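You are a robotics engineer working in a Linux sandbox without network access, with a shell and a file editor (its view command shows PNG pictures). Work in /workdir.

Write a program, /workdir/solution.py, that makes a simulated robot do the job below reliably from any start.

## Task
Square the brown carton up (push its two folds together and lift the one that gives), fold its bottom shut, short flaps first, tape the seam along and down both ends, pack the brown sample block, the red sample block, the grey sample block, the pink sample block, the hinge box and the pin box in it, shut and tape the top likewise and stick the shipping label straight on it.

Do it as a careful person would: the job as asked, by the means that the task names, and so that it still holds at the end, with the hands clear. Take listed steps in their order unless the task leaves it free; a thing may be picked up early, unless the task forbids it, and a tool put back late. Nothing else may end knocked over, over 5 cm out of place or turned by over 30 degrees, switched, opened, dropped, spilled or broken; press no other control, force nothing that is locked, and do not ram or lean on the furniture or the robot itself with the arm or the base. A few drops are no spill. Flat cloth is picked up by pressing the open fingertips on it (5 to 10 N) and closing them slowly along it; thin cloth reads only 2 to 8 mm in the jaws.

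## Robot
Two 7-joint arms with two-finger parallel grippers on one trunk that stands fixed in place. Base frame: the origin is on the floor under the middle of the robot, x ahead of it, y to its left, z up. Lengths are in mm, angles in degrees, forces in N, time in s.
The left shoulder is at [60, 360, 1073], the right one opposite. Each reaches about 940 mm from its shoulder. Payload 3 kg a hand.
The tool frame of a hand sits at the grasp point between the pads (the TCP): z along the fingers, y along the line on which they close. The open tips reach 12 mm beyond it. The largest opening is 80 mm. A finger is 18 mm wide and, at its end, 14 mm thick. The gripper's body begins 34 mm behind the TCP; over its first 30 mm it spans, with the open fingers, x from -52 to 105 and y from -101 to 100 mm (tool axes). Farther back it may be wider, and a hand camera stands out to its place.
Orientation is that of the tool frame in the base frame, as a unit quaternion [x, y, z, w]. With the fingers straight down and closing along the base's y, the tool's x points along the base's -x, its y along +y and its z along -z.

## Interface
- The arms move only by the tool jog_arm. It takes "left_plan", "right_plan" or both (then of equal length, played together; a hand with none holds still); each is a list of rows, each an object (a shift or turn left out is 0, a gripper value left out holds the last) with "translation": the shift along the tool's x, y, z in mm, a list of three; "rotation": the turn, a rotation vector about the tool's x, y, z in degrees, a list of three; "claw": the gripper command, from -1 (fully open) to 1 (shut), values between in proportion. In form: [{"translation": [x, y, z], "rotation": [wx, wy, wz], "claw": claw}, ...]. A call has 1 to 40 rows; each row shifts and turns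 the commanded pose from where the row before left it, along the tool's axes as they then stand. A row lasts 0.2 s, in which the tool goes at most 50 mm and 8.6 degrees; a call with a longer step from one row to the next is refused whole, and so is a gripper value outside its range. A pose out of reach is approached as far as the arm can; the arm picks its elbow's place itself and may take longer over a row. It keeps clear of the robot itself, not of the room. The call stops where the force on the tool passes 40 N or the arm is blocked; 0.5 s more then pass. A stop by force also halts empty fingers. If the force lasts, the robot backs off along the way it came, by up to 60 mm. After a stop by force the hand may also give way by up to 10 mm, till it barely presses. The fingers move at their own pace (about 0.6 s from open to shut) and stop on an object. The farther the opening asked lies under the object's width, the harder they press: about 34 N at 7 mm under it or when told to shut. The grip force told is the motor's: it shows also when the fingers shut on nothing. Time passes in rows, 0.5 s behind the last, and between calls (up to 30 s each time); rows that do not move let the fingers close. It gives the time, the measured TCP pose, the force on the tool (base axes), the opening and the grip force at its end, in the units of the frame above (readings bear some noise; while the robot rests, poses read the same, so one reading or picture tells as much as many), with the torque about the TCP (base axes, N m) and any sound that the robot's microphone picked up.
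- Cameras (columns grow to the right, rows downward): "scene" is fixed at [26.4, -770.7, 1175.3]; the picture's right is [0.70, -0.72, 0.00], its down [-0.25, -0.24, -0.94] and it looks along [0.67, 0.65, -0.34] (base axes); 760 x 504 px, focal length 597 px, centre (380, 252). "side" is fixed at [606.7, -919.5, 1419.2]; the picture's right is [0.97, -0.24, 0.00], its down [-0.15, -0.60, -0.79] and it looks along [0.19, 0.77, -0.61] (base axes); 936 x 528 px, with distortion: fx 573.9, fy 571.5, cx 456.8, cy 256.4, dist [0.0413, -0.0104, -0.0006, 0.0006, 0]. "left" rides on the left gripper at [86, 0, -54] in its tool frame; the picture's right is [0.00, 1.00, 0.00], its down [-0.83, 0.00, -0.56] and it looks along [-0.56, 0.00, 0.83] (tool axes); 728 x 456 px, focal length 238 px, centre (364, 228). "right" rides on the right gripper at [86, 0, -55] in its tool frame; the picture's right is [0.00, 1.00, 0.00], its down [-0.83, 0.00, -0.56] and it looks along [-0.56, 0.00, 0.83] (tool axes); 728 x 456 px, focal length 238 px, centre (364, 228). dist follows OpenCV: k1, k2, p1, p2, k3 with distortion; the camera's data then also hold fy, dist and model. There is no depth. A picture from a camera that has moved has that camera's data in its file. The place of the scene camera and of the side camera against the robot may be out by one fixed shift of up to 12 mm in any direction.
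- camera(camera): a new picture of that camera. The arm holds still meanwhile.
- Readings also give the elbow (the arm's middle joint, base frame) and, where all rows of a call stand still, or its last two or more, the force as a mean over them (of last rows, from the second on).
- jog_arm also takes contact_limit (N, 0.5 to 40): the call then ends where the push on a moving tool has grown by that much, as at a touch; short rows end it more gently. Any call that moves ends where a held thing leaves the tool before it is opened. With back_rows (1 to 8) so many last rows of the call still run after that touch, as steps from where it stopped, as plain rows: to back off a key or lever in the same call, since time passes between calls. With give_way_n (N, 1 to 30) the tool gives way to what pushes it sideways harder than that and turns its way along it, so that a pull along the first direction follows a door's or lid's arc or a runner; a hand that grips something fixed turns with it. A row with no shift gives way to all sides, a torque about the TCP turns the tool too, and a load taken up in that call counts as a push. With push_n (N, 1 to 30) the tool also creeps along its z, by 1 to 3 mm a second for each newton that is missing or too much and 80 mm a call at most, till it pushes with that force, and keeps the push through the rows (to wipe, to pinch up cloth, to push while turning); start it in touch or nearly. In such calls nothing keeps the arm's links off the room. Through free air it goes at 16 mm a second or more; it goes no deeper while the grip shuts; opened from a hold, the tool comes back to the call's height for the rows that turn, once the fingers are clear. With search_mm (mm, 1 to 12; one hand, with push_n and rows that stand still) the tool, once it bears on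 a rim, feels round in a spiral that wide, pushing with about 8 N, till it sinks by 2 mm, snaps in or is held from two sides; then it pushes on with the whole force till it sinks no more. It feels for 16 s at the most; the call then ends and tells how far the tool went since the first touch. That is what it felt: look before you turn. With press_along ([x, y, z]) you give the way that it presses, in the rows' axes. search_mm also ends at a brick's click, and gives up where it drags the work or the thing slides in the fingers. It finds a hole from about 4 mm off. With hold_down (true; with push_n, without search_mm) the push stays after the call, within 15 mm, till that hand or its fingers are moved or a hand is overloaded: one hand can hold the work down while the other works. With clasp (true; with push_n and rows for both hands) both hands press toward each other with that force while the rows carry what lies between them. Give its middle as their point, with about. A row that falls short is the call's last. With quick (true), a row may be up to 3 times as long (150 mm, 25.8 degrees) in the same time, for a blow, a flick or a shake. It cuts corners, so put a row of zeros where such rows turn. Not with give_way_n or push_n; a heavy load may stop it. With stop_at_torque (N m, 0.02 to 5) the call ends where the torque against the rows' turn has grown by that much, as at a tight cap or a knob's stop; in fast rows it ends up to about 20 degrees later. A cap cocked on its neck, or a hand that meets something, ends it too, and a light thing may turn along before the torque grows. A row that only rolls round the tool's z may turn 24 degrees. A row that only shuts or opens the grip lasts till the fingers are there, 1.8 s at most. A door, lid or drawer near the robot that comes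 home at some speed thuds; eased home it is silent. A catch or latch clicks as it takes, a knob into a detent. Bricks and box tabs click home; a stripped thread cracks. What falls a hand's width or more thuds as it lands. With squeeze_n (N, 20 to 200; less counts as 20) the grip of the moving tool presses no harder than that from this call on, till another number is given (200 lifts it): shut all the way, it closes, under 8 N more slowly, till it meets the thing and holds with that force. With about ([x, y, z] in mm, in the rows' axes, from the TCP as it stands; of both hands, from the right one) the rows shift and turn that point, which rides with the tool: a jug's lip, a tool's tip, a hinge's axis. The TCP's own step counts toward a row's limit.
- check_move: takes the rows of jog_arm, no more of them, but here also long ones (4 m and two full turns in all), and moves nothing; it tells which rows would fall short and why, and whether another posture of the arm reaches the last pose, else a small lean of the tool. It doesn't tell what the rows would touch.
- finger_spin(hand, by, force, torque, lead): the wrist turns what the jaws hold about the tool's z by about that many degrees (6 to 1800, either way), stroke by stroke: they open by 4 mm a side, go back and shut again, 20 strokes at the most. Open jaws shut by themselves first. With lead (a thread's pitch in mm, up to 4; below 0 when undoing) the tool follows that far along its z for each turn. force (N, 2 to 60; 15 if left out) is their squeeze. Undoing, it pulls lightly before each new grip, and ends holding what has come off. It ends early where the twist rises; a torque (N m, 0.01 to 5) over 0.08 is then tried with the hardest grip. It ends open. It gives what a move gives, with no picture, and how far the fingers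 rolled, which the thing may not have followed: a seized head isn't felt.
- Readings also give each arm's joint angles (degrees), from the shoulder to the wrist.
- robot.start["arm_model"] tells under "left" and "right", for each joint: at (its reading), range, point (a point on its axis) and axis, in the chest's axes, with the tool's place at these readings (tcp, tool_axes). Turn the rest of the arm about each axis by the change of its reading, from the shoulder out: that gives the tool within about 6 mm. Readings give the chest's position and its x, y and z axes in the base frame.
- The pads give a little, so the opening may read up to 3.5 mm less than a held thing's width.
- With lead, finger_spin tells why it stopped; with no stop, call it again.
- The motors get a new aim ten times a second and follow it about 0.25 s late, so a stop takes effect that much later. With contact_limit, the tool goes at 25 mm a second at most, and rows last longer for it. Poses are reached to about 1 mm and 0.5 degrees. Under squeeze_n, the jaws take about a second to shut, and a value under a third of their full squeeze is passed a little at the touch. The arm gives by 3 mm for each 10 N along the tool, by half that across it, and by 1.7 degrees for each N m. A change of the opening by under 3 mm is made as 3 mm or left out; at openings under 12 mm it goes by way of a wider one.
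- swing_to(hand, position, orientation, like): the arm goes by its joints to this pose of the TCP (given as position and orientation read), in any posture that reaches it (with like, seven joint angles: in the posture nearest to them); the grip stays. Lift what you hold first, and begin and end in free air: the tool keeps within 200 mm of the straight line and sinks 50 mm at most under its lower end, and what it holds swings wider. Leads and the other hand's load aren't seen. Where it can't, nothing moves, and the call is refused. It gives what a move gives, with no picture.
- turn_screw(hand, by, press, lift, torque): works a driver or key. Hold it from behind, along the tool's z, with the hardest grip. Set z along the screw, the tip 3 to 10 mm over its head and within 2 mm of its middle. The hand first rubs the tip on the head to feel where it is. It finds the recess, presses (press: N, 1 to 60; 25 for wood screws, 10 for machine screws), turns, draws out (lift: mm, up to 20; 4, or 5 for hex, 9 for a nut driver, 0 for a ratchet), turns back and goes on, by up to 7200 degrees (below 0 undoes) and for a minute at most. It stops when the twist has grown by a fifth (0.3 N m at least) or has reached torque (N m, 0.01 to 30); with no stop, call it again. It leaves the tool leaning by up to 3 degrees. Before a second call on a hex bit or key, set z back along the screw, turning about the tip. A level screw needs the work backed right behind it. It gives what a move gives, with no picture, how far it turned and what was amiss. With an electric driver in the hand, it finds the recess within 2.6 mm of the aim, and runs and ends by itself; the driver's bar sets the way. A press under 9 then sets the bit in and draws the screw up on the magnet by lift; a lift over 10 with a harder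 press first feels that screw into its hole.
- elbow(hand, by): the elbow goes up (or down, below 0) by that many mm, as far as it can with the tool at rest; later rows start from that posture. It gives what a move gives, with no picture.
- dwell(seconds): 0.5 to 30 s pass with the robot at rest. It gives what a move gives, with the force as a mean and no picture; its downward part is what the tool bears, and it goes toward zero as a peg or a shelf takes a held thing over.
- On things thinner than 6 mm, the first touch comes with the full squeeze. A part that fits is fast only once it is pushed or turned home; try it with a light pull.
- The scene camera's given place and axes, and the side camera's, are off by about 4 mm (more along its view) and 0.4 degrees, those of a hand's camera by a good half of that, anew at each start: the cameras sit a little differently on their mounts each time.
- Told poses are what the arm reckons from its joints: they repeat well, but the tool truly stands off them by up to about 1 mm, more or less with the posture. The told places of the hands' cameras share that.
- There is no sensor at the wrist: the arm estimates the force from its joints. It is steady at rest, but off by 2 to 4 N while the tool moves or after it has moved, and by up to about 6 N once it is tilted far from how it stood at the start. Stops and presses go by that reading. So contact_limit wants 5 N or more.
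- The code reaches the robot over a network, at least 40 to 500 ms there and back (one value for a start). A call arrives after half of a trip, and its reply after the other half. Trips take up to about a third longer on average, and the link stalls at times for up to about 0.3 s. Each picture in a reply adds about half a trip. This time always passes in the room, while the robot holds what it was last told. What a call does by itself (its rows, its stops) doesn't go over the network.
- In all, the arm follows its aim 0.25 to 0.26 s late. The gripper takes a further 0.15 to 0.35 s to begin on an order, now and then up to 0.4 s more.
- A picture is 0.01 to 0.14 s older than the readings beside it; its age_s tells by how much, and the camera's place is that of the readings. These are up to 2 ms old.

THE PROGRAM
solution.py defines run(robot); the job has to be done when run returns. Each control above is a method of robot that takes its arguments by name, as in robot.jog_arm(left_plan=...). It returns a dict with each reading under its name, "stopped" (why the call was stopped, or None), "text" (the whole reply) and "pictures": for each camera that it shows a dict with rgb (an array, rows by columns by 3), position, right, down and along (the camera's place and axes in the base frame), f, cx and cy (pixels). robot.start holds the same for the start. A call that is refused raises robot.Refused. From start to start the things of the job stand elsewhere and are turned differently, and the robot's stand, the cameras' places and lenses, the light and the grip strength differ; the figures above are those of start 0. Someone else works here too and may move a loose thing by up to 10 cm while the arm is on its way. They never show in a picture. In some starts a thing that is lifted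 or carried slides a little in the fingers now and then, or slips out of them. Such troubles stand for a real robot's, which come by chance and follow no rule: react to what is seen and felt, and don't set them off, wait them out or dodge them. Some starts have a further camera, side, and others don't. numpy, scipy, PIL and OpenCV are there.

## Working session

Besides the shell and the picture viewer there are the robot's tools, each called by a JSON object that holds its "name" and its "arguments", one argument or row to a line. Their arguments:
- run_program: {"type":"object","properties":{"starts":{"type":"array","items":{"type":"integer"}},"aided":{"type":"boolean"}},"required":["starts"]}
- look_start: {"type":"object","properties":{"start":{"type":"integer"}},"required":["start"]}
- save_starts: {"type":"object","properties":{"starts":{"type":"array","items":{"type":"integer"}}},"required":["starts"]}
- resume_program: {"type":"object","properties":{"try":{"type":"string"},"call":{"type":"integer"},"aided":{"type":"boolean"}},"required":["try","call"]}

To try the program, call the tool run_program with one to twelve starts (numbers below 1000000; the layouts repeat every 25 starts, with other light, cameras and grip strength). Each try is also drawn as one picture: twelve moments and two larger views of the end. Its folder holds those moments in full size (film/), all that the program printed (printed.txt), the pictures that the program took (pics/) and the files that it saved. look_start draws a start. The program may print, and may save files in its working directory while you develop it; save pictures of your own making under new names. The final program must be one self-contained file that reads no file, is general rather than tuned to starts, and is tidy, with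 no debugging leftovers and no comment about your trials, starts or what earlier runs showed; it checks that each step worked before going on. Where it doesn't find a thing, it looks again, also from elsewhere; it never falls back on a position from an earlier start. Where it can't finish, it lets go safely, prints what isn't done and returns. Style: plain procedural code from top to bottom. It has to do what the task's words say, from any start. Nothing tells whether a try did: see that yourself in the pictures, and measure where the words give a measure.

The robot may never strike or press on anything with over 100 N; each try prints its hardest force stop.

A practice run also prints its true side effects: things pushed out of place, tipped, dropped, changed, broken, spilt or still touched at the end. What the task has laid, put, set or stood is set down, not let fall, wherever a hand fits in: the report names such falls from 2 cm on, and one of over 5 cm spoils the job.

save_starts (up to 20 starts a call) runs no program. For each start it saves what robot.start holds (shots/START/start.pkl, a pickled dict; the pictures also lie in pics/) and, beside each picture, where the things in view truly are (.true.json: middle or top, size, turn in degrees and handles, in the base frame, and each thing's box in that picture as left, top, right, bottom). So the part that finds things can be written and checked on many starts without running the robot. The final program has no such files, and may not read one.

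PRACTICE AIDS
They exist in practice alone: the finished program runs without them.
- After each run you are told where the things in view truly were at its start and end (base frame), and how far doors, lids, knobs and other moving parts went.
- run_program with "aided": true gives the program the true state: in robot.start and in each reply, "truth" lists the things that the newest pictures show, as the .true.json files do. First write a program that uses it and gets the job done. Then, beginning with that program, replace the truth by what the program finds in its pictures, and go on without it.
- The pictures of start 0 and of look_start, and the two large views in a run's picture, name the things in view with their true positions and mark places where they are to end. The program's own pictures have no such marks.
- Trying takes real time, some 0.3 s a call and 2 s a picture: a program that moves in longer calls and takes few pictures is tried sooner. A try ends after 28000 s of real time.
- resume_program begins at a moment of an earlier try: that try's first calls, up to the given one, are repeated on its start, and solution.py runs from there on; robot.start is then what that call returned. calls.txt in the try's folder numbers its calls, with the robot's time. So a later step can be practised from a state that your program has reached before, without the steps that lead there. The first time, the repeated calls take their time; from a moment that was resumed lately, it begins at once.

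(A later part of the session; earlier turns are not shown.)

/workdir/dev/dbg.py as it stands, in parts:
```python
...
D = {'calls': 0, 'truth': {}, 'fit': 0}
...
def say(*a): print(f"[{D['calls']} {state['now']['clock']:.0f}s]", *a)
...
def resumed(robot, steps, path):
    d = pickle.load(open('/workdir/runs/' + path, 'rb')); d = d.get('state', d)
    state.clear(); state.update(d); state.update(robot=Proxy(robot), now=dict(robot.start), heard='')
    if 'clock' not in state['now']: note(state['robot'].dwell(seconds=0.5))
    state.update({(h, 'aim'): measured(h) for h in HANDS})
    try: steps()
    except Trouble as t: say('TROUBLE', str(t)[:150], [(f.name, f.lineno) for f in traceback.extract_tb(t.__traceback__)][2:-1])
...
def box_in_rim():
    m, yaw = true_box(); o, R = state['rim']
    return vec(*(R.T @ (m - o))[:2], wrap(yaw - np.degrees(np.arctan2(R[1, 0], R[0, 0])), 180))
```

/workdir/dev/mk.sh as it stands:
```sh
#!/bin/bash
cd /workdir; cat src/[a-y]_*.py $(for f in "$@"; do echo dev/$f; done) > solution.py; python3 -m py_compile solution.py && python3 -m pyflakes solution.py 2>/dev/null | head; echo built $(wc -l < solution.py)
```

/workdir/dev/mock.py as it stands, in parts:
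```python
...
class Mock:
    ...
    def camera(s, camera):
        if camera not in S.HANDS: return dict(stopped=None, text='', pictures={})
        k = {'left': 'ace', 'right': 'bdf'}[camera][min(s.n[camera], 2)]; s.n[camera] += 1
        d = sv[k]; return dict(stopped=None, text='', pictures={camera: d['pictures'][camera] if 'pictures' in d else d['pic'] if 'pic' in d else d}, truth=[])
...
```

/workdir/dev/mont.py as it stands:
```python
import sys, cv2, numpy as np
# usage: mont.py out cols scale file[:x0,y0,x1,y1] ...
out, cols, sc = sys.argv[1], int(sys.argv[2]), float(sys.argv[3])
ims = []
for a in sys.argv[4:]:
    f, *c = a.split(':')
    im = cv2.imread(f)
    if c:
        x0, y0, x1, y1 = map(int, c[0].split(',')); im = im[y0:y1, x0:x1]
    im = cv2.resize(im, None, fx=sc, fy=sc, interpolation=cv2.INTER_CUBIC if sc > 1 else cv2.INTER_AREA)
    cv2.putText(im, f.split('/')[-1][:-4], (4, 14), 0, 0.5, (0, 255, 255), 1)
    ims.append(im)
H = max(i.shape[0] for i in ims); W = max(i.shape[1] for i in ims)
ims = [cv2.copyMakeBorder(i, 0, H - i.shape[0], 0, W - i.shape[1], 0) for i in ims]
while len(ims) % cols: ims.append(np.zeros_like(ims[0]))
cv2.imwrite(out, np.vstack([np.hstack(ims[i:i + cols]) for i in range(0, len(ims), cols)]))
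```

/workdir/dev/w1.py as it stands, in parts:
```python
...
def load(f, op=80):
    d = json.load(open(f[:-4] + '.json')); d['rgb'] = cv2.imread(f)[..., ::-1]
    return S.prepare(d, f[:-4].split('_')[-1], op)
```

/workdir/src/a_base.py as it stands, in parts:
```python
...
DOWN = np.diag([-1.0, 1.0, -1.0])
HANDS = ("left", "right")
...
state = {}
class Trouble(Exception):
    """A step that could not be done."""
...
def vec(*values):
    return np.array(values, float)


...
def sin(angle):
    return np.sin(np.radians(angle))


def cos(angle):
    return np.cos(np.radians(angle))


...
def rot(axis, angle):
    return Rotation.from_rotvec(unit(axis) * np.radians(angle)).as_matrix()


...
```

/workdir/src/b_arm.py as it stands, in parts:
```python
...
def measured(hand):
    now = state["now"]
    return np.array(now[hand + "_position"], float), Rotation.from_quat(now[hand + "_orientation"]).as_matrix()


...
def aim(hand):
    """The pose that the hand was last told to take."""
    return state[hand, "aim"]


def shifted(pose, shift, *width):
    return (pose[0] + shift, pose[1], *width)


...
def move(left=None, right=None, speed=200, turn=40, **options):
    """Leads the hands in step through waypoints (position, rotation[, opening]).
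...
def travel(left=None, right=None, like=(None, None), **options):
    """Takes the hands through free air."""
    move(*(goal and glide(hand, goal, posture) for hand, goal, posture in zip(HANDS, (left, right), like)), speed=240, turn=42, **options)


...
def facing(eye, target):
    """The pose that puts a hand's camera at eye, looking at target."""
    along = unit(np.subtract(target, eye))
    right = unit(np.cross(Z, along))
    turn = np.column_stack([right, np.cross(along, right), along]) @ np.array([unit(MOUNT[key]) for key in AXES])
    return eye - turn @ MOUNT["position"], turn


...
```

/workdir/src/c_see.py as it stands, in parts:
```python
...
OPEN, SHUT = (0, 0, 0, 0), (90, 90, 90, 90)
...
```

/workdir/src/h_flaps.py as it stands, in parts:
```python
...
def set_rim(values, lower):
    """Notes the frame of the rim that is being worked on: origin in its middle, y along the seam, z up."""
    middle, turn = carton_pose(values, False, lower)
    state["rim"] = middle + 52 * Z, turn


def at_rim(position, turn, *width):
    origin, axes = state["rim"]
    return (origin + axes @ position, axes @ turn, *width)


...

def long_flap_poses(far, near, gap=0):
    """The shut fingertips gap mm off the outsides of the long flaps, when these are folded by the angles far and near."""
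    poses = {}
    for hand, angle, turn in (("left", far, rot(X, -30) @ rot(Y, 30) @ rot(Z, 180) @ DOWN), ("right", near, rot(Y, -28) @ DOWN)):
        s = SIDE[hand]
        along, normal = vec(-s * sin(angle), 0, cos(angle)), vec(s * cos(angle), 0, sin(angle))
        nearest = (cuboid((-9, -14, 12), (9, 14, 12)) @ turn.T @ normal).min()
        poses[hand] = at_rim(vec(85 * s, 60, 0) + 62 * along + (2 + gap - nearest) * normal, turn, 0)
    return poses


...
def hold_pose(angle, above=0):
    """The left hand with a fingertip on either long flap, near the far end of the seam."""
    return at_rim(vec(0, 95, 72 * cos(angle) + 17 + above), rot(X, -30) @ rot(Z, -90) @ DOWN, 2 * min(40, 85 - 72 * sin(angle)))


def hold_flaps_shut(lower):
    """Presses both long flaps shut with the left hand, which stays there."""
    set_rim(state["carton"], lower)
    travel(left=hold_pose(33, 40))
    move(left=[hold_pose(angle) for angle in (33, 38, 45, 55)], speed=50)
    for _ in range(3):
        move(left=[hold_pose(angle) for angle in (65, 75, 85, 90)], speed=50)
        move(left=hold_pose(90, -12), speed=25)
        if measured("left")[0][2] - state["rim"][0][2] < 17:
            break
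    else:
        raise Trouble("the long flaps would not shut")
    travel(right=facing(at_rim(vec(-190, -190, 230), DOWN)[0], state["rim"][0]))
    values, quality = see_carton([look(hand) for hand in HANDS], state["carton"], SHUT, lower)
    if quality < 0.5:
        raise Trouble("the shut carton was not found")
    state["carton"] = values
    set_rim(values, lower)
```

```bash
cd /workdir && grep -n "hold_flaps\|fold_long" runs/062_start1/trace.txt | cut -c1-300; grep "hold_flaps" runs/062_start5/trace.txt | cut -c1-200;  sed -n '/roll/p' runs/062_start5/trace.txt | cut -c1-200; ls runs/062_start1/pics | tail -12; ls runs/062_start5/pics | tail -8
```

```text
126:148 294.8 fold_long_flaps [718, -126, 1082] F[-4.6, -0.8, -2.9] T[-0.3, -0.09, 0.22] o0.0 q[11, 44, 31, 69, 18, 49, -116] | [557, -323, 1081] F[-0.2, -0.2, 1.2] T[0.0, -0.04, 0.19] o0.0 q[-37, -19, 34, 139, 46, 49, -83]  
127:149 296.8 fold_long_flaps [705, -142, 991] F[-3.5, -0.9, -3.6] T[-0.23, -0.09, 0.15] o0.0 q[13, 48, 30, 75, 20, 39, -121] | [569, -308, 991] F[-1.6, 0.0, 0.0] T[0.01, -0.24, 0.09] o0.0 q[-34, -6, 37, 142, 50, 33, -87]  
128:150 302.6 fold_long_flaps [675, -178, 990] F[-4.2, -0.3, -2.5] T[-0.26, -0.29, 0.15] o0.0 q[16, 47, 31, 77, 19, 36, -118] | [621, -244, 951] F[-2.2, -1.7, 4.3] T[-0.06, -0.1, 0.05] o0.0 q[-28, 10, 40, 134, 37, 20, -74]  
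129:151 305.4 fold_long_flaps [695, -153, 1069] F[-5.1, -0.3, -3.0] T[-0.33, -0.27, 0.19] o0.0 q[13, 43, 31, 72, 18, 45, -115] | [580, -293, 1066] F[-0.7, -0.1, -0.4] T[0.01, -0.14, 0.08] o0.0 q[-36, -14, 38, 136, 45, 44, -79]  
131:155 311.4 hold_flaps_shut [612, -201, 1048] F[-2.1, -1.2, -2.5] T[-0.06, 0.05, -0.06] o80.1 q[45, 31, 1, 89, -7, 31, 11]  
132:156 314.0 hold_flaps_shut [611, -202, 990] F[-0.3, -1.5, 1.9] T[0.06, -0.12, 0.07] o52.0 q[45, 35, 0, 91, -8, 24, 12]  
133:157 316.0 hold_flaps_shut [612, -202, 953] F[-2.0, 1.3, 7.8] T[0.07, -0.05, -0.02] o25.8 q[46, 38, 0, 92, -8, 20, 13]  
134:158 317.2 hold_flaps_shut [612, -202, 950] F[-5.6, 3.8, 19.4] T[0.35, -0.32, 0.05] o25.5 q[46, 38, -1, 92, -9, 20, 14]  
135:159 319.8 hold_flaps_shut [610, -203, 958] F[-5.8, 1.2, 14.3] T[-0.32, 0.21, -0.18] o28.1 q[45, 38, 1, 92, -8, 20, 12]  
136:160 321.0 hold_flaps_shut [610, -204, 956] F[-8.8, 3.0, 27.3] T[-0.79, 0.91, -0.12] o27.9 q[44, 38, 2, 92, -7, 20, 11]  
137:161 323.6 hold_flaps_shut [611, -203, 970] F[-4.8, -0.3, 29.6] T[1.31, -0.79, 0.34] o29.8 q[47, 37, -2, 91, -10, 22, 15]  
138:162 325.1 hold_flaps_shut [612, -204, 970] F[-2.7, -1.1, 2.9] T[0.16, -0.12, 0.05] o26.9 q[49, 37, -4, 91, -12, 21, 16] stopped in row 3 (left hand): the force on the tool passed its limit at 45 N (the readings 
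144:170 338.1 hold_flaps_shut [590, -234, 1043] F[-2.6, -1.4, -1.4] T[0.09, -0.09, -0.02] o80.1 q[50, 33, -2, 85, -11, 33, 24]  
145:171 340.6 hold_flaps_shut [590, -234, 985] F[-0.4, -0.5, 2.9] T[0.01, 0.02, -0.1] o52.0 q[51, 37, -3, 87, -13, 27, 26]  
146:172 342.6 hold_flaps_shut [589, -236, 948] F[-4.1, -0.9, 6.6] T[0.05, -0.19, 0.04] o26.4 q[51, 40, -3, 88, -13, 24, 27]  
147:173 343.9 hold_flaps_shut [589, -236, 944] F[-4.0, 2.3, 17.3] T[0.09, -0.01, -0.05] o26.4 q[51, 41, -4, 88, -14, 23, 27]  
148:174 345.4 hold_flaps_shut [701, -457, 1130] F[-0.1, -0.9, -1.1] T[0.11, -0.04, -0.05] o29.9 q[-36, 23, 29, 82, 4, 83, -110]  
85 180.3 hold_flaps_shut [606, -201, 1046] F[0.4, -0.7, -0.6] T[0.12, 0.04, 0.0] o80.0 q[39, 31, 9, 90, -14, 31, 16]  
86 182.9 hold_flaps_shut [606, -201, 989] F[0.0, 0.1, 3.5] T[0.09, 0.08, 0.0] o52.1 q[40, 35, 7, 92, -16, 24, 18]  
87 184.9 hold_flaps_shut [607, -202, 951] F[-1.8, -0.7, 7.9] T[0.04, 0.05, -0.01] o25.9 q[40, 38, 6, 92, -17, 21, 19]  
88 186.1 hold_flaps_shut [607, -202, 944] F[-1.7, -0.7, 12.6] T[0.08, -0.11, 0.11] o25.6 q[41, 39, 6, 92, -17, 19, 20]  
89 187.6 hold_flaps_shut [695, -431, 1129] F[0.4, 0.2, 0.4] T[-0.15, 0.06, 0.15] o0.0 q[-40, 20, 36, 87, 3, 79, -103]  
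106 223.9 roll [900, -433, 986] F[5.7, -1.0, -2.3] T[-0.33, 0.2, 0.55] o22.0 q[-33, 64, 31, 62, 76, 60, 95]  
108 228.5 roll [888, -426, 1045] F[10.5, -4.6, -3.8] T[-0.89, -0.57, 0.41] o22.2 q[-36, 55, 33, 69, 77, 58, 95]  heard: rip, rip
109 234.1 roll [801, -358, 1118] F[6.6, 0.3, -4.0] T[-0.2, 0.09, 0.65] o22.0 q[-45, 32, 42, 98, 90, 55, 53]  
111 238.7 roll [719, -298, 1112] F[6.4, -1.9, 6.7] T[-0.43, 0.36, 0.67] o22.0 q[-53, 18, 49, 118, 103, 58, 44]  heard: rip, rip, rip
112 244.1 roll_tape [673, -178, 954] F[-2.3, -1.4, -2.0] T[-0.16, -0.14, 0.06] o0.0 q[4, 68, 56, 63, -12, 53, -97]  
114 246.4 roll_tape [673, -178, 944] F[-5.8, 2.4, 10.5] T[-0.1, -0.09, 0.19] o0.0 q[4, 68, 56, 63, -12, 52, -98]  
115 250.5 roll [609, -215, 1109] F[4.1, 2.2, -0.6] T[0.04, 0.41, 0.53] o22.0 q[-52, -8, 52, 141, 122, 69, 43]  heard: rip, rip, rip
116 258.7 roll [464, -106, 1034] F[5.7, -1.3, -1.8] T[-0.35, 0.37, 0.66] o22.0 q[-39, -31, 66, 164, 153, 78, -18]  
118 260.8 roll [468, -110, 1035] F[5.2, -1.5, -3.2] T[-0.19, 0.36, 0.64] o22.0 q[-40, -31, 66, 164, 153, 77, -18]  
119 261.7 roll [470, -110, 1035] F[2.4, 1.3, -1.5] T[-0.03, 0.52, 0.49] o22.0 q[-40, -31, 66, 164, 153, 77, -18]  
120 262.5 roll [472, -112, 1035] F[0.9, 1.9, 0.2] T[-0.07, 0.71, 0.54] o21.8 q[-41, -31, 66, 164, 152, 77, -17]  heard: rip
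121 264.9 roll [472, -112, 990] F[2.2, 0.6, -1.6] T[0.02, 0.37, 0.45] o22.0 q[-54, -19, 78, 163, 151, 80, -30]  heard: rip
122 268.3 roll [506, -138, 1024] F[4.9, 0.6, -3.2] T[-0.38, 0.3, 0.34] o22.0 q[-51, -19, 68, 159, 143, 78, -7]  heard: snap
123 269.6 roll [490, -126, 1036] F[5.5, 0.6, -2.6] T[-0.11, 0.32, 0.39] o22.0 q[-43, -24, 63, 161, 147, 77, 4]  
208_left.json
208_left.png
209_right.json
209_right.png
211_right.json
211_right.png
216_right.json
216_right.png
218_right.json
218_right.png
223_right.json
223_right.png
287_left.json
287_left.png
295_right.json
295_right.png
306_left.json
306_left.png
314_right.json
314_right.png
```

```bash
cd /workdir && python3 - <<'E'
import pickle, glob, numpy as np
np.set_printoptions(precision=1, suppress=True, linewidth=200)
for s in (1, 5, 13):
    for f in sorted(glob.glob(f'runs/062_start{s}/carton*.pkl'))[2:7]:
        d = pickle.load(open(f, 'rb')); T = d['truth']; last = max(t['at'] for t in T.values())
        print(s, f[-7:-4], d['v'], ' '.join(f"{''.join(w[0] for w in n.split()[2:])}{t['now']:.1f}" for n, t in sorted(T.items()) if 'now' in t and t['at'] > last - 4))
E
ls runs/062_start1/pics | grep png | tail -22 | tr '\n' ' '; cat runs/062_start1/calls.txt | sed -n '150,170p' | cut -c1-150
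```

```text
1 140 [ 686.5 -262.1   51.3   89.2   -0.1    1.5   -2.5   -0.6] bbf0.3 bw91.6 fbf0.3 lbf0.1 lw88.4 rbf0.1 rw88.4
1 147 [ 684.9 -261.7   51.3   89.7    0.1   -1.7   90.    90. ] bbf0.3 bw91.9 fbf0.3 lbf90.8 lw88.1 rbf92.0 rw88.1
1 154 [ 683.9 -262.2   50.4   88.5   40.5   36.2   90.    82.9] bbf34.2 bw92.3 fbf40.9 lbf90.7 lw87.7 rbf91.8 rw87.7
1 169 [ 666.8 -288.4   56.4   88.5   47.    40.7   90.    90.8] bbf38.1 bw92.3 fbf45.8 lbf90.6 ltf-0.3 lw87.7 rbf91.7 rw87.7
1 176 [ 666.1 -292.    57.6   86.9  150.7  162.4   90.9   85.6] bbf90.3 bw92.3 fbf90.3 lbf90.6 ltf-0.3 lw87.7 rbf91.7
5 070 [ 684.6 -264.2   50.6   90.3   -3.3   -0.9   -1.8    2.2] bbf0.0 bw90.8 fbf0.4 lbf0.3 lw89.2 rbf0.1 rw89.2
5 077 [ 681.4 -261.6   51.7   89.8   -1.6   -0.8   90.    90. ] bbf0.0 bw92.0 fbf0.3 lbf90.7 lw88.0 rbf91.8 rw88.0
5 084 [ 679.6 -262.    50.5   89.1   41.1   35.5   91.1   90. ] bbf34.2 bw92.3 fbf41.9 lbf90.6 lw87.7 rbf91.7 rw87.7
5 091 [ 681.7 -266.5   53.2   87.5  123.3  147.9   85.4   88.6] bbf90.3 bw92.3 fbf90.3 lbf90.6 ltf-0.2 lw87.7 rbf91.6
5 134 [ 682.1 -258.9   51.6   89.6   86.6   88.6   90.    90. ] bbf90.3 bw92.3 fbf90.3 lbf90.6 ltf-0.2 lw87.7 rbf91.6 rw87.7
13 076 [ 687.8 -264.4   50.6   89.4   -3.2   -0.1   -3.     2.9] bbf-0.4 bw91.5 fbf0.4 lbf-0.1 lw88.5 rbf-0.1 rw88.5
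13 083 [ 685.4 -263.7   51.6   90.2   -1.4   -0.9   90.   100.6] bbf-0.4 bw91.5 fbf0.4 lbf91.7 lw88.5 rbf92.2 rw88.5
13 090 [ 682.8 -264.5   51.2   88.9   42.    37.1   90.    90. ] bbf35.0 bw92.3 fbf41.5 lbf91.6 lw87.7 rbf92.1 rw87.7
13 097 [ 684.2 -268.3   52.9   86.4  145.6  138.3   87.1   86.2] bbf90.3 bw92.3 fbf90.3 lbf91.6 ltf-0.2 lw87.7 rbf92.1
13 139 [ 683.7 -261.5   50.6   89.2   88.5   88.    90.    90. ] bbf90.3 bw92.2 fbf90.3 lbf91.6 ltf-0.2 lw87.8 rbf92.1 rw87.8
089_left.png 107_right.png 114_right.png 121_right.png 139_left.png 140_right.png 155_left.png 156_right.png 168_left.png 169_right.png 176_left.png 177_right.png 184_left.png 185_right.png 200_left.png 201_right.png 208_left.png 209_right.png 211_right.png 216_right.png 218_right.png 223_right.png 150 302.6 s jog_arm
151 305.4 s jog_arm
152 308.0 s jog_arm
153 308.1 s camera
154 308.3 s camera
155 311.4 s jog_arm
156 314.0 s jog_arm
157 316.0 s jog_arm
158 317.2 s jog_arm
159 319.8 s jog_arm
160 321.0 s jog_arm
161 323.6 s jog_arm
162 325.1 s jog_arm
163 326.1 s dwell
164 328.3 s jog_arm
165 330.1 s jog_arm
166 331.5 s jog_arm
167 333.9 s jog_arm
168 334.0 s camera
169 334.2 s camera
170 338.1 s jog_arm
```

View /workdir/runs/062_start1/film.png

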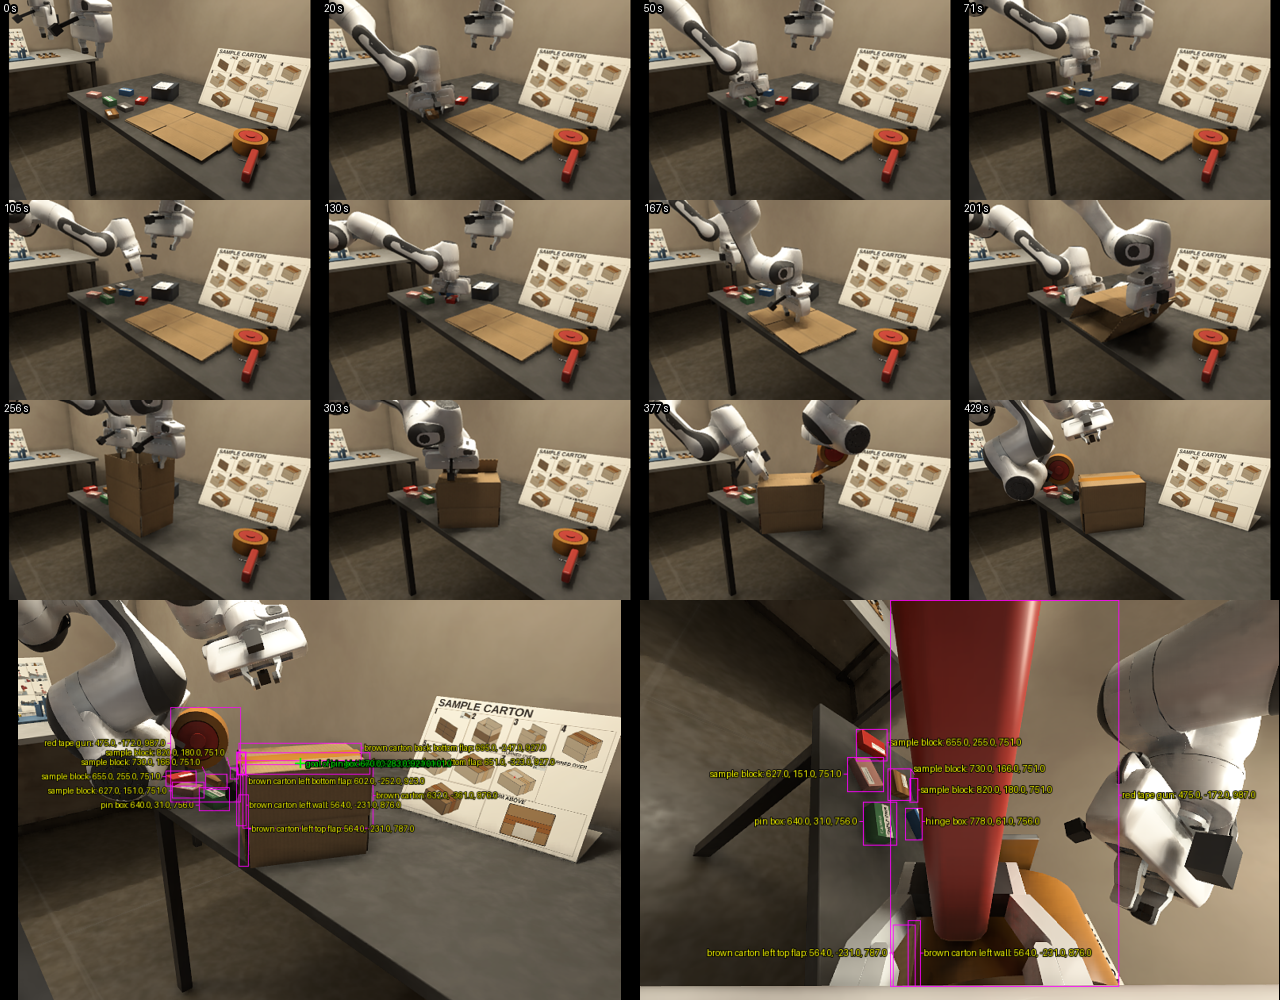

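```bash
cd /workdir
cat > dev/x1.py <<'E'

def st(tag):
    state['robot'].camera(camera='right'); n = state['now']; o, R = state['rim']
    say(tag, 'box', box_in_rim(), ' '.join(f"{''.join(w[0] for w in n.split()[2:])}{t['now']:.1f}" for n, t in sorted(D['truth'].items()) if 'now' in t and t['at'] > state['now']['clock'] - 0.5), 'tcp', R.T @ (measured('left')[0] - o), 'aim', R.T @ (aim('left')[0] - o), 'F', R.T @ n['left_ft_force'], n['left_opening'])
def steps():
    set_rim(state['carton'], OPEN)
    travel(left=hold_pose(33, 40), right=facing(at_rim(vec(-150, -260, 90), DOWN)[0], at_rim(vec(0, 60, 0), DOWN)[0])); st('above')
    move(left=[hold_pose(angle) for angle in (33, 38, 45, 55)], speed=50); st('55')
    move(left=[hold_pose(angle) for angle in (65, 75, 85, 90)], speed=50); st('90')
    move(left=hold_pose(90, -12), speed=25); st('-12')
    move(left=hold_pose(90, -16), speed=25); st('-16')
    move(left=hold_pose(90, -20), speed=25); st('-20')
    for k in range(2):
        move(left=hold_pose(65), speed=50); st('65')
        move(left=[hold_pose(angle) for angle in (75, 85, 90)], speed=50); st('90')
        move(left=hold_pose(90, -12), speed=25); st('-12')
def run(robot): resumed(robot, steps, '062_start1/state_fold_long_flaps.pkl')
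E
bash dev/mk.sh dbg.py x1.py
```

```text
built 1578
```

{"name": "resume_program", "arguments": {
  "try": "062_start1",
  "call": 154,
  "aided": true
}}

```text
start 1: the program ran to its end; ended at 329 s after 24 calls; force stops 0; side effects: sp carton back bottom is still touched; sp carton front bottom is still touched; picture: runs/063_start1/film.png
truly, at the start (base frame, mm): brown carton middle [727.0, -328.0, 742.0], turned -88.0 degrees; sample block middle [571.0, -135.0, 751.0], turned -106.0 degrees; brown carton inside top [682.0, -329.0, 828.0], turned -88.0 degrees; sample block middle [770.0, -91.0, 751.0], turned -147.0 degrees; sample block middle [658.0, -111.0, 751.0], turned -88.0 degrees; sample block middle [627.0, 151.0, 751.0], turned -64.0 degrees; hinge box middle [778.0, 61.0, 756.0], turned -68.0 degrees; pin box middle [634.0, -6.0, 756.0], turned -92.0 degrees; shipping label middle [891.0, -122.0, 815.0], turned -64.0 degrees; brown carton left bottom flap middle [635.0, -296.0, 749.0], turned to 0.0 degrees (shut 90.0, open 0.0); brown carton front bottom flap middle [633.0, -331.0, 742.0], turned to 0.0 degrees (shut 90.0, open 0.0); brown carton back bottom flap middle [639.0, -501.0, 752.0], turned to 0.0 degrees (shut 90.0, open 0.0); brown carton left wall middle [725.0, -292.0, 749.0], turned to 2.0 degrees (shut 90.0, open 0.0); brown carton right bottom flap middle [644.0, -536.0, 745.0], turned to -0.0 degrees (shut 90.0, open 0.0)
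truly, at the end (base frame, mm): brown carton middle [625.0, -338.0, 876.0], turned -36.0 degrees; sample block middle [730.0, 166.0, 751.0], turned 90.0 degrees; brown carton inside top [676.0, -268.0, 921.0], turned -36.0 degrees; sample block middle [655.0, 255.0, 751.0], turned 0.0 degrees; sample block middle [820.0, 180.0, 751.0], turned 90.0 degrees; sample block middle [627.0, 151.0, 751.0], turned -64.0 degrees; hinge box middle [778.0, 61.0, 756.0], turned -68.0 degrees; pin box middle [640.0, 31.0, 756.0], turned 90.0 degrees; shipping label middle [891.0, -122.0, 815.0], turned -64.0 degrees; brown carton left bottom flap middle [615.0, -224.0, 923.0], turned to 90.8 degrees (shut 90.0, open 0.0); brown carton left wall middle [581.0, -197.0, 876.0], turned to 87.7 degrees (shut 90.0, open 0.0); brown carton back bottom flap middle [708.0, -237.0, 927.0], turned to 90.3 degrees (shut 90.0, open 0.0); brown carton front bottom flap middle [650.0, -303.0, 927.0], turned to 90.3 degrees (shut 90.0, open 0.0); brown carton back wall middle [733.0, -202.0, 876.0], turned to 92.3 degrees (shut 90.0, open 0.0); brown carton left top flap middle [581.0, -197.0, 787.0], turned to -0.3 degrees (shut 90.0, open 0.0); brown carton right bottom flap middle [743.0, -315.0, 922.0], turned to 91.7 degrees (shut 90.0, open 0.0)
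truly, parts that move: brown carton left bottom flap turns from 90 (shut) to 0 (open) degrees: 0 at the start, -0.3 to 172 on the way, 90.8 at the end; brown carton front bottom flap turns from 90 (shut) to 0 (open) degrees: 0 at the start, 0 to 90.3 on the way, 90.3 at the end; brown carton back bottom flap turns from 90 (shut) to 0 (open) degrees: 0 at the start, -2.7 to 90.3 on the way, 90.3 at the end; brown carton left wall turns from 90 (shut) to 0 (open) degrees: 2 at the start, 2 to 95.2 on the way, 87.7 at the end; brown carton right bottom flap turns from 90 (shut) to 0 (open) degrees: -0 at the start, -0.5 to 172 on the way, 91.7 at the end; brown carton back wall turns from 90 (shut) to 0 (open) degrees: 178 at the start, 84.8 to 178 on the way, 92.3 at the end; brown carton right wall turns from 90 (shut) to 0 (open) degrees: 2 at the start, 2 to 95.2 on the way, 87.7 at the end; brown carton back top flap turns from 90 (shut) to 0 (open) degrees: 0 at the start, 0 to 1.2 on the way, 1.2 at the end
[2 311s] above box [-2.6  2.4  1.6] bbf34.2 bw92.3 fbf40.9 lbf90.7 lw87.7 rbf91.8 rw87.7 tcp [  0.5  95.2 115.6] aim [ -0.   95.  117.4] F [-2.2  0.9 -2.2] 80.1
[4 314s] 55 box [-4.   2.5  1.6] bbf51.4 bw92.3 fbf58.0 lbf90.7 lw87.7 rbf91.8 rw87.7 tcp [ 0.8 95.3 58. ] aim [-0.  95.  58.3] F [-1.8  0.2  0.9] 51.9
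[6 316s] 90 box [-9.8  3.2  2.6] bbf81.3 bw92.3 fbf83.9 lbf90.7 ltf-0.3 lw87.7 rbf91.8 tcp [ 1.  94.7 23.6] aim [-0. 95. 17.] F [-1.8  2.5 10.2] 25.3
[8 317s] -12 box [-9.8  3.2  2.6] bbf90.3 bw92.2 fbf90.3 lbf91.0 ltf-0.3 lw87.8 rbf91.7 tcp [ 0.5 94.9 15.1] aim [-0. 95.  5.] F [-0.2 -0.9  9.6] 26.4
[10 318s] -16 box [-9.8  3.2  2.6] bbf90.3 bw92.2 fbf90.3 lbf91.0 ltf-0.3 lw87.8 rbf91.7 tcp [ 0.5 94.2 14.4] aim [-0. 95.  1.] F [-1.7  3.6 19.1] 26.4
[12 319s] -20 box [-9.8  3.2  2.6] bbf90.3 bw92.2 fbf90.3 lbf91.0 ltf-0.3 lw87.8 rbf91.7 tcp [ 0.5 94.3 14.3] aim [-0. 95. -3.] F [-1.2  5.7 24.9] 26.4
[14 321s] 65 box [-8.4  3.   2.6] bbf59.6 bw92.3 fbf68.6 lbf90.9 ltf-0.3 lw87.7 rbf91.7 tcp [ 1.  95.2 46.4] aim [-0.  95.  47.4] F [-4.   0.2 -0.1] 39.6
[16 323s] 90 box [-9.2  2.4  2.6] bbf84.5 bw92.3 fbf86.4 lbf90.8 ltf-0.3 lw87.7 rbf91.7 tcp [-0.1 95.1 20.7] aim [-0. 95. 17.] F [-2.4  2.3  3.6] 26.2
[18 324s] -12 box [-9.2  2.4  2.6] bbf90.3 bw92.3 fbf90.3 lbf90.8 ltf-0.3 lw87.7 rbf91.7 tcp [-0.2 95.2 14.5] aim [-0. 95.  5.] F [-2.9  3.8 13.6] 26.0
[20 326s] 65 box [-7.   2.9  2.6] bbf60.5 bw92.3 fbf68.7 lbf90.8 ltf-0.3 lw87.7 rbf91.7 tcp [ 1.  95.6 46.2] aim [-0.  95.  47.4] F [-1.8  0.2 -1.2] 40.1
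[22 328s] 90 box [-9.4  2.5  3.6] bbf84.6 bw92.3 fbf86.5 lbf90.8 ltf-0.3 lw87.7 rbf91.7 tcp [ 0.4 94.4 20.5] aim [-0. 95. 17.] F [-4.4  3.3  4.9] 27.0
[24 329s] -12 box [-9.4  2.5  3.6] bbf90.3 bw92.3 fbf90.3 lbf90.8 ltf-0.3 lw87.7 rbf91.7 tcp [-0.  94.2 14.6] aim [-0. 95.  5.] F [-3.1  2.3 14.4] 26.9
```

```bash
cd /workdir && ls runs/063_start1/pics | grep png | tr '\n' ' ' && P=runs/063_start1/pics && F=($(ls $P/*.png | tail -12)) && python3 dev/mont.py tmp/m.png 2 2 ${F[1]}:214,110,514,310 ${F[2]}:214,110,514,310 ${F[3]}:214,110,514,310 ${F[6]}:214,110,514,310
```

```text
186_right.png 188_right.png 190_right.png 192_right.png 194_right.png 196_right.png 199_right.png 201_right.png 203_right.png 205_right.png 207_right.png 209_right.png 211_right.png 
```

View /workdir/tmp/m.png

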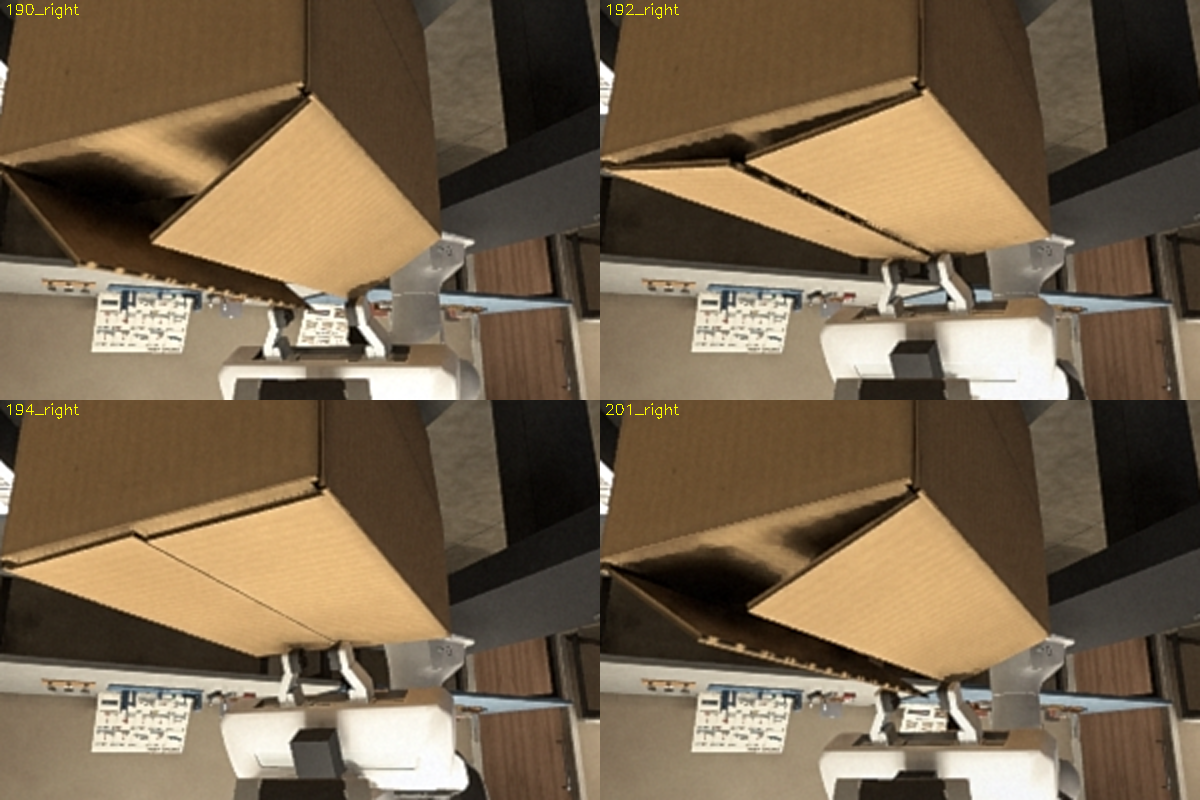

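```bash
cd /workdir && cat > dev/x1.py <<'E'

def st(tag):
    state['robot'].camera(camera='right'); n = state['now']; o, R = state['rim']
    say(tag, 'box', box_in_rim(), ' '.join(f"{''.join(w[0] for w in n.split()[2:])}{t['now']:.1f}" for n, t in sorted(D['truth'].items()) if 'now' in t and n.split()[2] in ('front', 'back') and 'bottom' in n), 'tcp', R.T @ (measured('left')[0] - o), 'F', R.T @ n['left_ft_force'], n['left_opening'])
RR, OFF = 72, 4
def hold_pose(angle, above=0):
    return at_rim(vec(OFF, 95, RR * cos(angle) + 17 + above), rot(X, -30) @ rot(Z, -90) @ DOWN, 2 * min(40, 85 - RR * sin(angle)))
def steps():
    set_rim(state['carton'], OPEN)
    travel(left=hold_pose(33, 40), right=facing(at_rim(vec(-150, -260, 90), DOWN)[0], at_rim(vec(0, 60, 0), DOWN)[0])); st('above')
    move(left=[hold_pose(angle) for angle in (33, 38, 45, 55)], speed=50); st('55')
    move(left=[hold_pose(angle) for angle in (65, 75, 85, 90)], speed=50); st('90')
    move(left=hold_pose(90, -12), speed=25); st('-12')
    move(left=hold_pose(90, 90), speed=50); st('up')
def run(robot): resumed(robot, steps, '062_start1/state_fold_long_flaps.pkl')
E
bash dev/mk.sh dbg.py x1.py
```

```text
built 1576
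```

{"name": "resume_program", "arguments": {
  "try": "062_start1",
  "call": 154,
  "aided": true
}}

```text
start 1: the program ran to its end; ended at 318 s after 7 calls; force stops 1, the hardest at 47 N; side effects: sp carton back bottom is still touched; picture: runs/064_start1/film.png
truly, at the start (base frame, mm): brown carton middle [727.0, -328.0, 742.0], turned -88.0 degrees; sample block middle [571.0, -135.0, 751.0], turned -106.0 degrees; brown carton inside top [682.0, -329.0, 828.0], turned -88.0 degrees; sample block middle [770.0, -91.0, 751.0], turned -147.0 degrees; sample block middle [658.0, -111.0, 751.0], turned -88.0 degrees; sample block middle [627.0, 151.0, 751.0], turned -64.0 degrees; hinge box middle [778.0, 61.0, 756.0], turned -68.0 degrees; pin box middle [634.0, -6.0, 756.0], turned -92.0 degrees; shipping label middle [891.0, -122.0, 815.0], turned -64.0 degrees; brown carton left bottom flap middle [635.0, -296.0, 749.0], turned to 0.0 degrees (shut 90.0, open 0.0); brown carton front bottom flap middle [633.0, -331.0, 742.0], turned to 0.0 degrees (shut 90.0, open 0.0); brown carton back bottom flap middle [639.0, -501.0, 752.0], turned to 0.0 degrees (shut 90.0, open 0.0); brown carton left wall middle [725.0, -292.0, 749.0], turned to 2.0 degrees (shut 90.0, open 0.0); brown carton right bottom flap middle [644.0, -536.0, 745.0], turned to -0.0 degrees (shut 90.0, open 0.0)
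truly, at the end (base frame, mm): brown carton middle [621.0, -353.0, 876.0], turned -34.0 degrees; sample block middle [730.0, 166.0, 751.0], turned 90.0 degrees; sample block middle [655.0, 255.0, 751.0], turned 0.0 degrees; sample block middle [820.0, 180.0, 751.0], turned 90.0 degrees; sample block middle [627.0, 151.0, 751.0], turned -64.0 degrees; hinge box middle [778.0, 61.0, 756.0], turned -68.0 degrees; pin box middle [640.0, 31.0, 756.0], turned 90.0 degrees; shipping label middle [891.0, -122.0, 815.0], turned -64.0 degrees; brown carton left bottom flap middle [606.0, -240.0, 923.0], turned to 90.7 degrees (shut 90.0, open 0.0); brown carton back bottom flap middle [704.0, -240.0, 955.0], turned to 49.9 degrees (shut 90.0, open 0.0); brown carton left wall middle [571.0, -215.0, 876.0], turned to 87.7 degrees (shut 90.0, open 0.0); brown carton front bottom flap middle [637.0, -329.0, 960.0], turned to 40.9 degrees (shut 90.0, open 0.0); brown carton back wall middle [723.0, -212.0, 876.0], turned to 92.3 degrees (shut 90.0, open 0.0); brown carton right bottom flap middle [738.0, -325.0, 922.0], turned to 91.8 degrees (shut 90.0, open 0.0); brown carton right wall middle [773.0, -350.0, 876.0], turned to 87.7 degrees (shut 90.0, open 0.0); brown carton left top flap middle [570.0, -215.0, 787.0], turned to -0.3 degrees (shut 90.0, open 0.0)
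truly, parts that move: brown carton left bottom flap turns from 90 (shut) to 0 (open) degrees: 0 at the start, 0 to 90.7 on the way, 90.7 at the end; brown carton front bottom flap turns from 90 (shut) to 0 (open) degrees: 0 at the start, 0 to 58.6 on the way, 40.9 at the end; brown carton back bottom flap turns from 90 (shut) to 0 (open) degrees: 0 at the start, 0 to 53 on the way, 49.9 at the end; brown carton left wall turns from 90 (shut) to 0 (open) degrees: 2 at the start, 2 to 87.7 on the way, 87.7 at the end; brown carton right bottom flap turns from 90 (shut) to 0 (open) degrees: -0 at the start, -0 to 91.8 on the way, 91.8 at the end; brown carton back wall turns from 90 (shut) to 0 (open) degrees: 92.3 at the start, 92.3 to 92.3 on the way, 92.3 at the end; brown carton right wall turns from 90 (shut) to 0 (open) degrees: 87.7 at the start, 87.7 to 87.7 on the way, 87.7 at the end; brown carton left top flap turns from 90 (shut) to 0 (open) degrees: -0.3 at the start, -0.3 to -0.3 on the way, -0.3 at the end
[2 312s] above box [-2.6  2.4  1.6] bbf34.2 fbf40.9 tcp [  4.2  95.9 116.2] F [-2.1  0.2 -2.1] 80.1
[4 314s] 55 box [-10.6   2.5   2.6] bbf43.0 fbf58.6 tcp [ 5.9 95.5 58.9] F [-0.9  1.1  2.3] 51.9
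[6 316s] 90 box [-22.2   0.3   5.6] bbf53.0 fbf40.9 tcp [ 2.8 95.2 41.3] F [-4.1  9.1 32.9] 30.4
[7 318s] TROUBLE stopped in row 3 (left hand): the force on the tool passed its limit at 47 N (the readings are from after the stop); the commanded pose is now the mea []
```

```bash
cd /workdir
cat > dev/x1.py <<'E'

def st(tag):
    state['robot'].camera(camera='right'); n = state['now']; o, R = state['rim']
    say(tag, 'box', box_in_rim(), ' '.join(f"{''.join(w[0] for w in n.split()[2:])}{t['now']:.1f}" for n, t in sorted(D['truth'].items()) if 'now' in t and n.split()[2] in ('front', 'back') and 'bottom' in n), 'tcp', R.T @ (measured('left')[0] - o), 'F', R.T @ n['left_ft_force'], n['left_opening'])
OFF = 6
def hold_pose(above=0, w=80):
    return at_rim(vec(OFF, 95, 17 + above), rot(X, -30) @ rot(Z, -90) @ DOWN, w)
def steps():
    set_rim(state['carton'], OPEN)
    travel(left=hold_pose(100), right=facing(at_rim(vec(-150, -260, 90), DOWN)[0], at_rim(vec(0, 60, 0), DOWN)[0])); st('above')
    for z in (45, 30, 15, 0, -12, -16, -20):
        move(left=hold_pose(z), speed=40); st(z)
    move(left=hold_pose(-14, 40), speed=40); st('narrow')
    move(left=hold_pose(90), speed=50); st('up')
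def run(robot): resumed(robot, steps, '062_start1/state_fold_long_flaps.pkl')
E
bash dev/mk.sh dbg.py x1.py
```

```text
built 1576
```

{"name": "resume_program", "arguments": {
  "try": "062_start1",
  "call": 154,
  "aided": true
}}

```text
start 1: the program ran to its end; ended at 324 s after 20 calls; force stops 0; side effects: none; picture: runs/065_start1/film.png
truly, at the start (base frame, mm): brown carton middle [727.0, -328.0, 742.0], turned -88.0 degrees; sample block middle [571.0, -135.0, 751.0], turned -106.0 degrees; brown carton inside top [682.0, -329.0, 828.0], turned -88.0 degrees; sample block middle [770.0, -91.0, 751.0], turned -147.0 degrees; sample block middle [658.0, -111.0, 751.0], turned -88.0 degrees; sample block middle [627.0, 151.0, 751.0], turned -64.0 degrees; hinge box middle [778.0, 61.0, 756.0], turned -68.0 degrees; pin box middle [634.0, -6.0, 756.0], turned -92.0 degrees; shipping label middle [891.0, -122.0, 815.0], turned -64.0 degrees; brown carton left bottom flap middle [635.0, -296.0, 749.0], turned to 0.0 degrees (shut 90.0, open 0.0); brown carton front bottom flap middle [633.0, -331.0, 742.0], turned to 0.0 degrees (shut 90.0, open 0.0); brown carton back bottom flap middle [639.0, -501.0, 752.0], turned to 0.0 degrees (shut 90.0, open 0.0); brown carton left wall middle [725.0, -292.0, 749.0], turned to 2.0 degrees (shut 90.0, open 0.0); brown carton right bottom flap middle [644.0, -536.0, 745.0], turned to -0.0 degrees (shut 90.0, open 0.0)
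truly, at the end (base frame, mm): brown carton middle [616.0, -346.0, 876.0], turned -37.0 degrees; sample block middle [730.0, 166.0, 751.0], turned 90.0 degrees; sample block middle [655.0, 255.0, 751.0], turned 0.0 degrees; sample block middle [820.0, 180.0, 751.0], turned 90.0 degrees; sample block middle [627.0, 151.0, 751.0], turned -64.0 degrees; hinge box middle [778.0, 61.0, 756.0], turned -68.0 degrees; pin box middle [640.0, 31.0, 756.0], turned 90.0 degrees; shipping label middle [891.0, -122.0, 815.0], turned -64.0 degrees; brown carton left bottom flap middle [608.0, -233.0, 923.0], turned to 90.6 degrees (shut 90.0, open 0.0); brown carton back bottom flap middle [711.0, -232.0, 962.0], turned to 35.8 degrees (shut 90.0, open 0.0); brown carton front bottom flap middle [636.0, -320.0, 955.0], turned to 49.2 degrees (shut 90.0, open 0.0); brown carton left wall middle [574.0, -205.0, 876.0], turned to 87.7 degrees (shut 90.0, open 0.0); brown carton right bottom flap middle [735.0, -326.0, 922.0], turned to 91.7 degrees (shut 90.0, open 0.0); brown carton right wall middle [768.0, -353.0, 876.0], turned to 87.7 degrees (shut 90.0, open 0.0); brown carton back wall middle [726.0, -212.0, 876.0], turned to 92.3 degrees (shut 90.0, open 0.0); brown carton left top flap middle [574.0, -205.0, 787.0], turned to -0.3 degrees (shut 90.0, open 0.0)
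truly, parts that move: brown carton left bottom flap turns from 90 (shut) to 0 (open) degrees: 0 at the start, 0 to 90.7 on the way, 90.6 at the end; brown carton front bottom flap turns from 90 (shut) to 0 (open) degrees: 0 at the start, 0 to 88.8 on the way, 49.2 at the end; brown carton back bottom flap turns from 90 (shut) to 0 (open) degrees: 0 at the start, 0 to 69.7 on the way, 35.8 at the end; brown carton left wall turns from 90 (shut) to 0 (open) degrees: 2 at the start, 2 to 87.9 on the way, 87.7 at the end; brown carton right bottom flap turns from 90 (shut) to 0 (open) degrees: -0 at the start, -0 to 91.8 on the way, 91.7 at the end; brown carton back wall turns from 90 (shut) to 0 (open) degrees: 92.3 at the start, 92.1 to 92.3 on the way, 92.3 at the end; brown carton right wall turns from 90 (shut) to 0 (open) degrees: 87.7 at the start, 87.7 to 87.8 on the way, 87.7 at the end; brown carton left top flap turns from 90 (shut) to 0 (open) degrees: -0.3 at the start, -0.3 to -0.3 on the way, -0.3 at the end
[2 311s] above box [-2.6  2.4  1.6] bbf34.2 fbf40.9 tcp [  6.3  95.2 115.4] F [-1.3  1.  -1.9] 80.1
[4 313s] 45 box [-14.    2.    1.6] bbf34.2 fbf59.6 tcp [ 7.  95.3 61.9] F [-0.5  0.3  1.5] 79.9
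[6 314s] 30 box [-20.4   1.9   1.6] bbf34.4 fbf70.1 tcp [ 7.3 95.4 48.2] F [-1.   2.   3.8] 79.7
[8 315s] 15 box [-21.3   1.4   2.6] bbf39.7 fbf74.9 tcp [ 5.5 95.2 36.4] F [-2.3  2.4  6.4] 79.9
[10 317s] 0 box [-24.9   1.    2.6] bbf51.6 fbf84.1 tcp [ 6.5 94.7 23.5] F [-0.3  3.8  9.8] 79.9
[12 318s] -12 box [-24.9   1.    2.6] bbf56.9 fbf86.5 tcp [ 6.2 94.1 21. ] F [-1.5  4.3 21. ] 79.7
[14 319s] -16 box [-24.9   1.    2.6] bbf62.8 fbf87.7 tcp [ 5.7 94.3 19.5] F [-1.9  4.5 25.7] 79.6
[16 320s] -20 box [-24.3   0.3   2.6] bbf69.7 fbf88.8 tcp [ 5.8 94.  17.9] F [-2.   6.8 27.9] 79.2
[18 321s] narrow box [-24.9   1.    2.6] bbf66.3 fbf84.6 tcp [ 5.7 93.6 24.1] F [-3.6  4.8 28.5] 52.9
[20 324s] up box [-21.2   2.8   2.6] bbf35.8 fbf49.2 tcp [  6.2  95.3 106.4] F [-1.4  0.7 -2.4] 79.7
```

```bash
cd /workdir
python3 - <<'E'
p='/workdir/src/h_flaps.py'; s=open(p).read()
s=s.replace('''def long_flap_poses(far, near, gap=0):''','''def long_flap_poses(far, near, gap=0, y=60):''').replace("vec(85 * s, 60, 0)","vec(85 * s, y, 0)")
a=s.index("def hold_pose"); b=s.index("    travel(right=facing(at_rim(vec(-190")
s=s[:a]+'''def hold_pose(angle, gap=0):
    """The left hand, near the seam's far end, with a fingertip gap mm off the far flap; once that is shut, the other is on the near flap."""
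    along, normal = vec(-sin(angle), 0, cos(angle)), vec(cos(angle), 0, sin(angle))
    return at_rim(vec(67, 95, 15) + 67 * along + (2 + gap) * normal, rot(X, -30) @ rot(Z, -90) @ DOWN, 36)


def pin_pose(angle, gap=0):
    return long_flap_poses(0, angle, gap, -70)["right"]


def hold_flaps_shut(lower):
    """Presses both long flaps shut with the left hand, which stays there.

    The right hand shuts the near flap first and pins the carton with it, or the light carton would slide away.
    """
    set_rim(state["carton"], lower)
    far, near = state["carton"][4:6]
    travel(shifted(hold_pose(far, 15), 60 * Z, 36), shifted(pin_pose(near, 15), 60 * Z, 0))
    move([hold_pose(far, 15), hold_pose(far, 2)], [pin_pose(near, 15), pin_pose(near, 2)], speed=60)
    move(right=[pin_pose(angle) for angle in np.linspace(near, 90, 6)] + [pin_pose(90, -9)], speed=40)
    move(left=[hold_pose(angle) for angle in np.linspace(far, 90, 6)] + [hold_pose(90, -13)], speed=40)
    move(right=[pin_pose(90, 30), shifted(pin_pose(90, 100), state["rim"][1] @ (-40 * Y))], speed=80)
    if measured("left")[0][2] - state["rim"][0][2] > 17:
        raise Trouble("the long flaps would not shut")
'''+s[b:]
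open(p,'w').write(s)
E
cat > dev/x1.py <<'E'

def st(tag):
    state['robot'].camera(camera='scene'); n = state['now']; o, R = state['rim']
    say(tag, 'box', box_in_rim(), ' '.join(f"{''.join(w[0] for w in n.split()[2:])}{t['now']:.1f}" for n, t in sorted(D['truth'].items()) if 'now' in t and n.split()[2] in ('front', 'back') and 'bottom' in n), *(f"{R.T @ (measured(h)[0] - o)} F{R.T @ n[h + '_ft_force']}" for h in HANDS))
_move = move
def move(*a, **k):
    r = _move(*a, **k); st('mv'); return r
def steps():
    state['carton'][:2] += (rot(Z, 50) @ (6 * X))[:2]
    hold_flaps_shut(OPEN)
def run(robot): resumed(robot, steps, '062_start1/state_fold_long_flaps.pkl')
E
bash dev/mk.sh dbg.py x1.py
```

```text
built 1579
```

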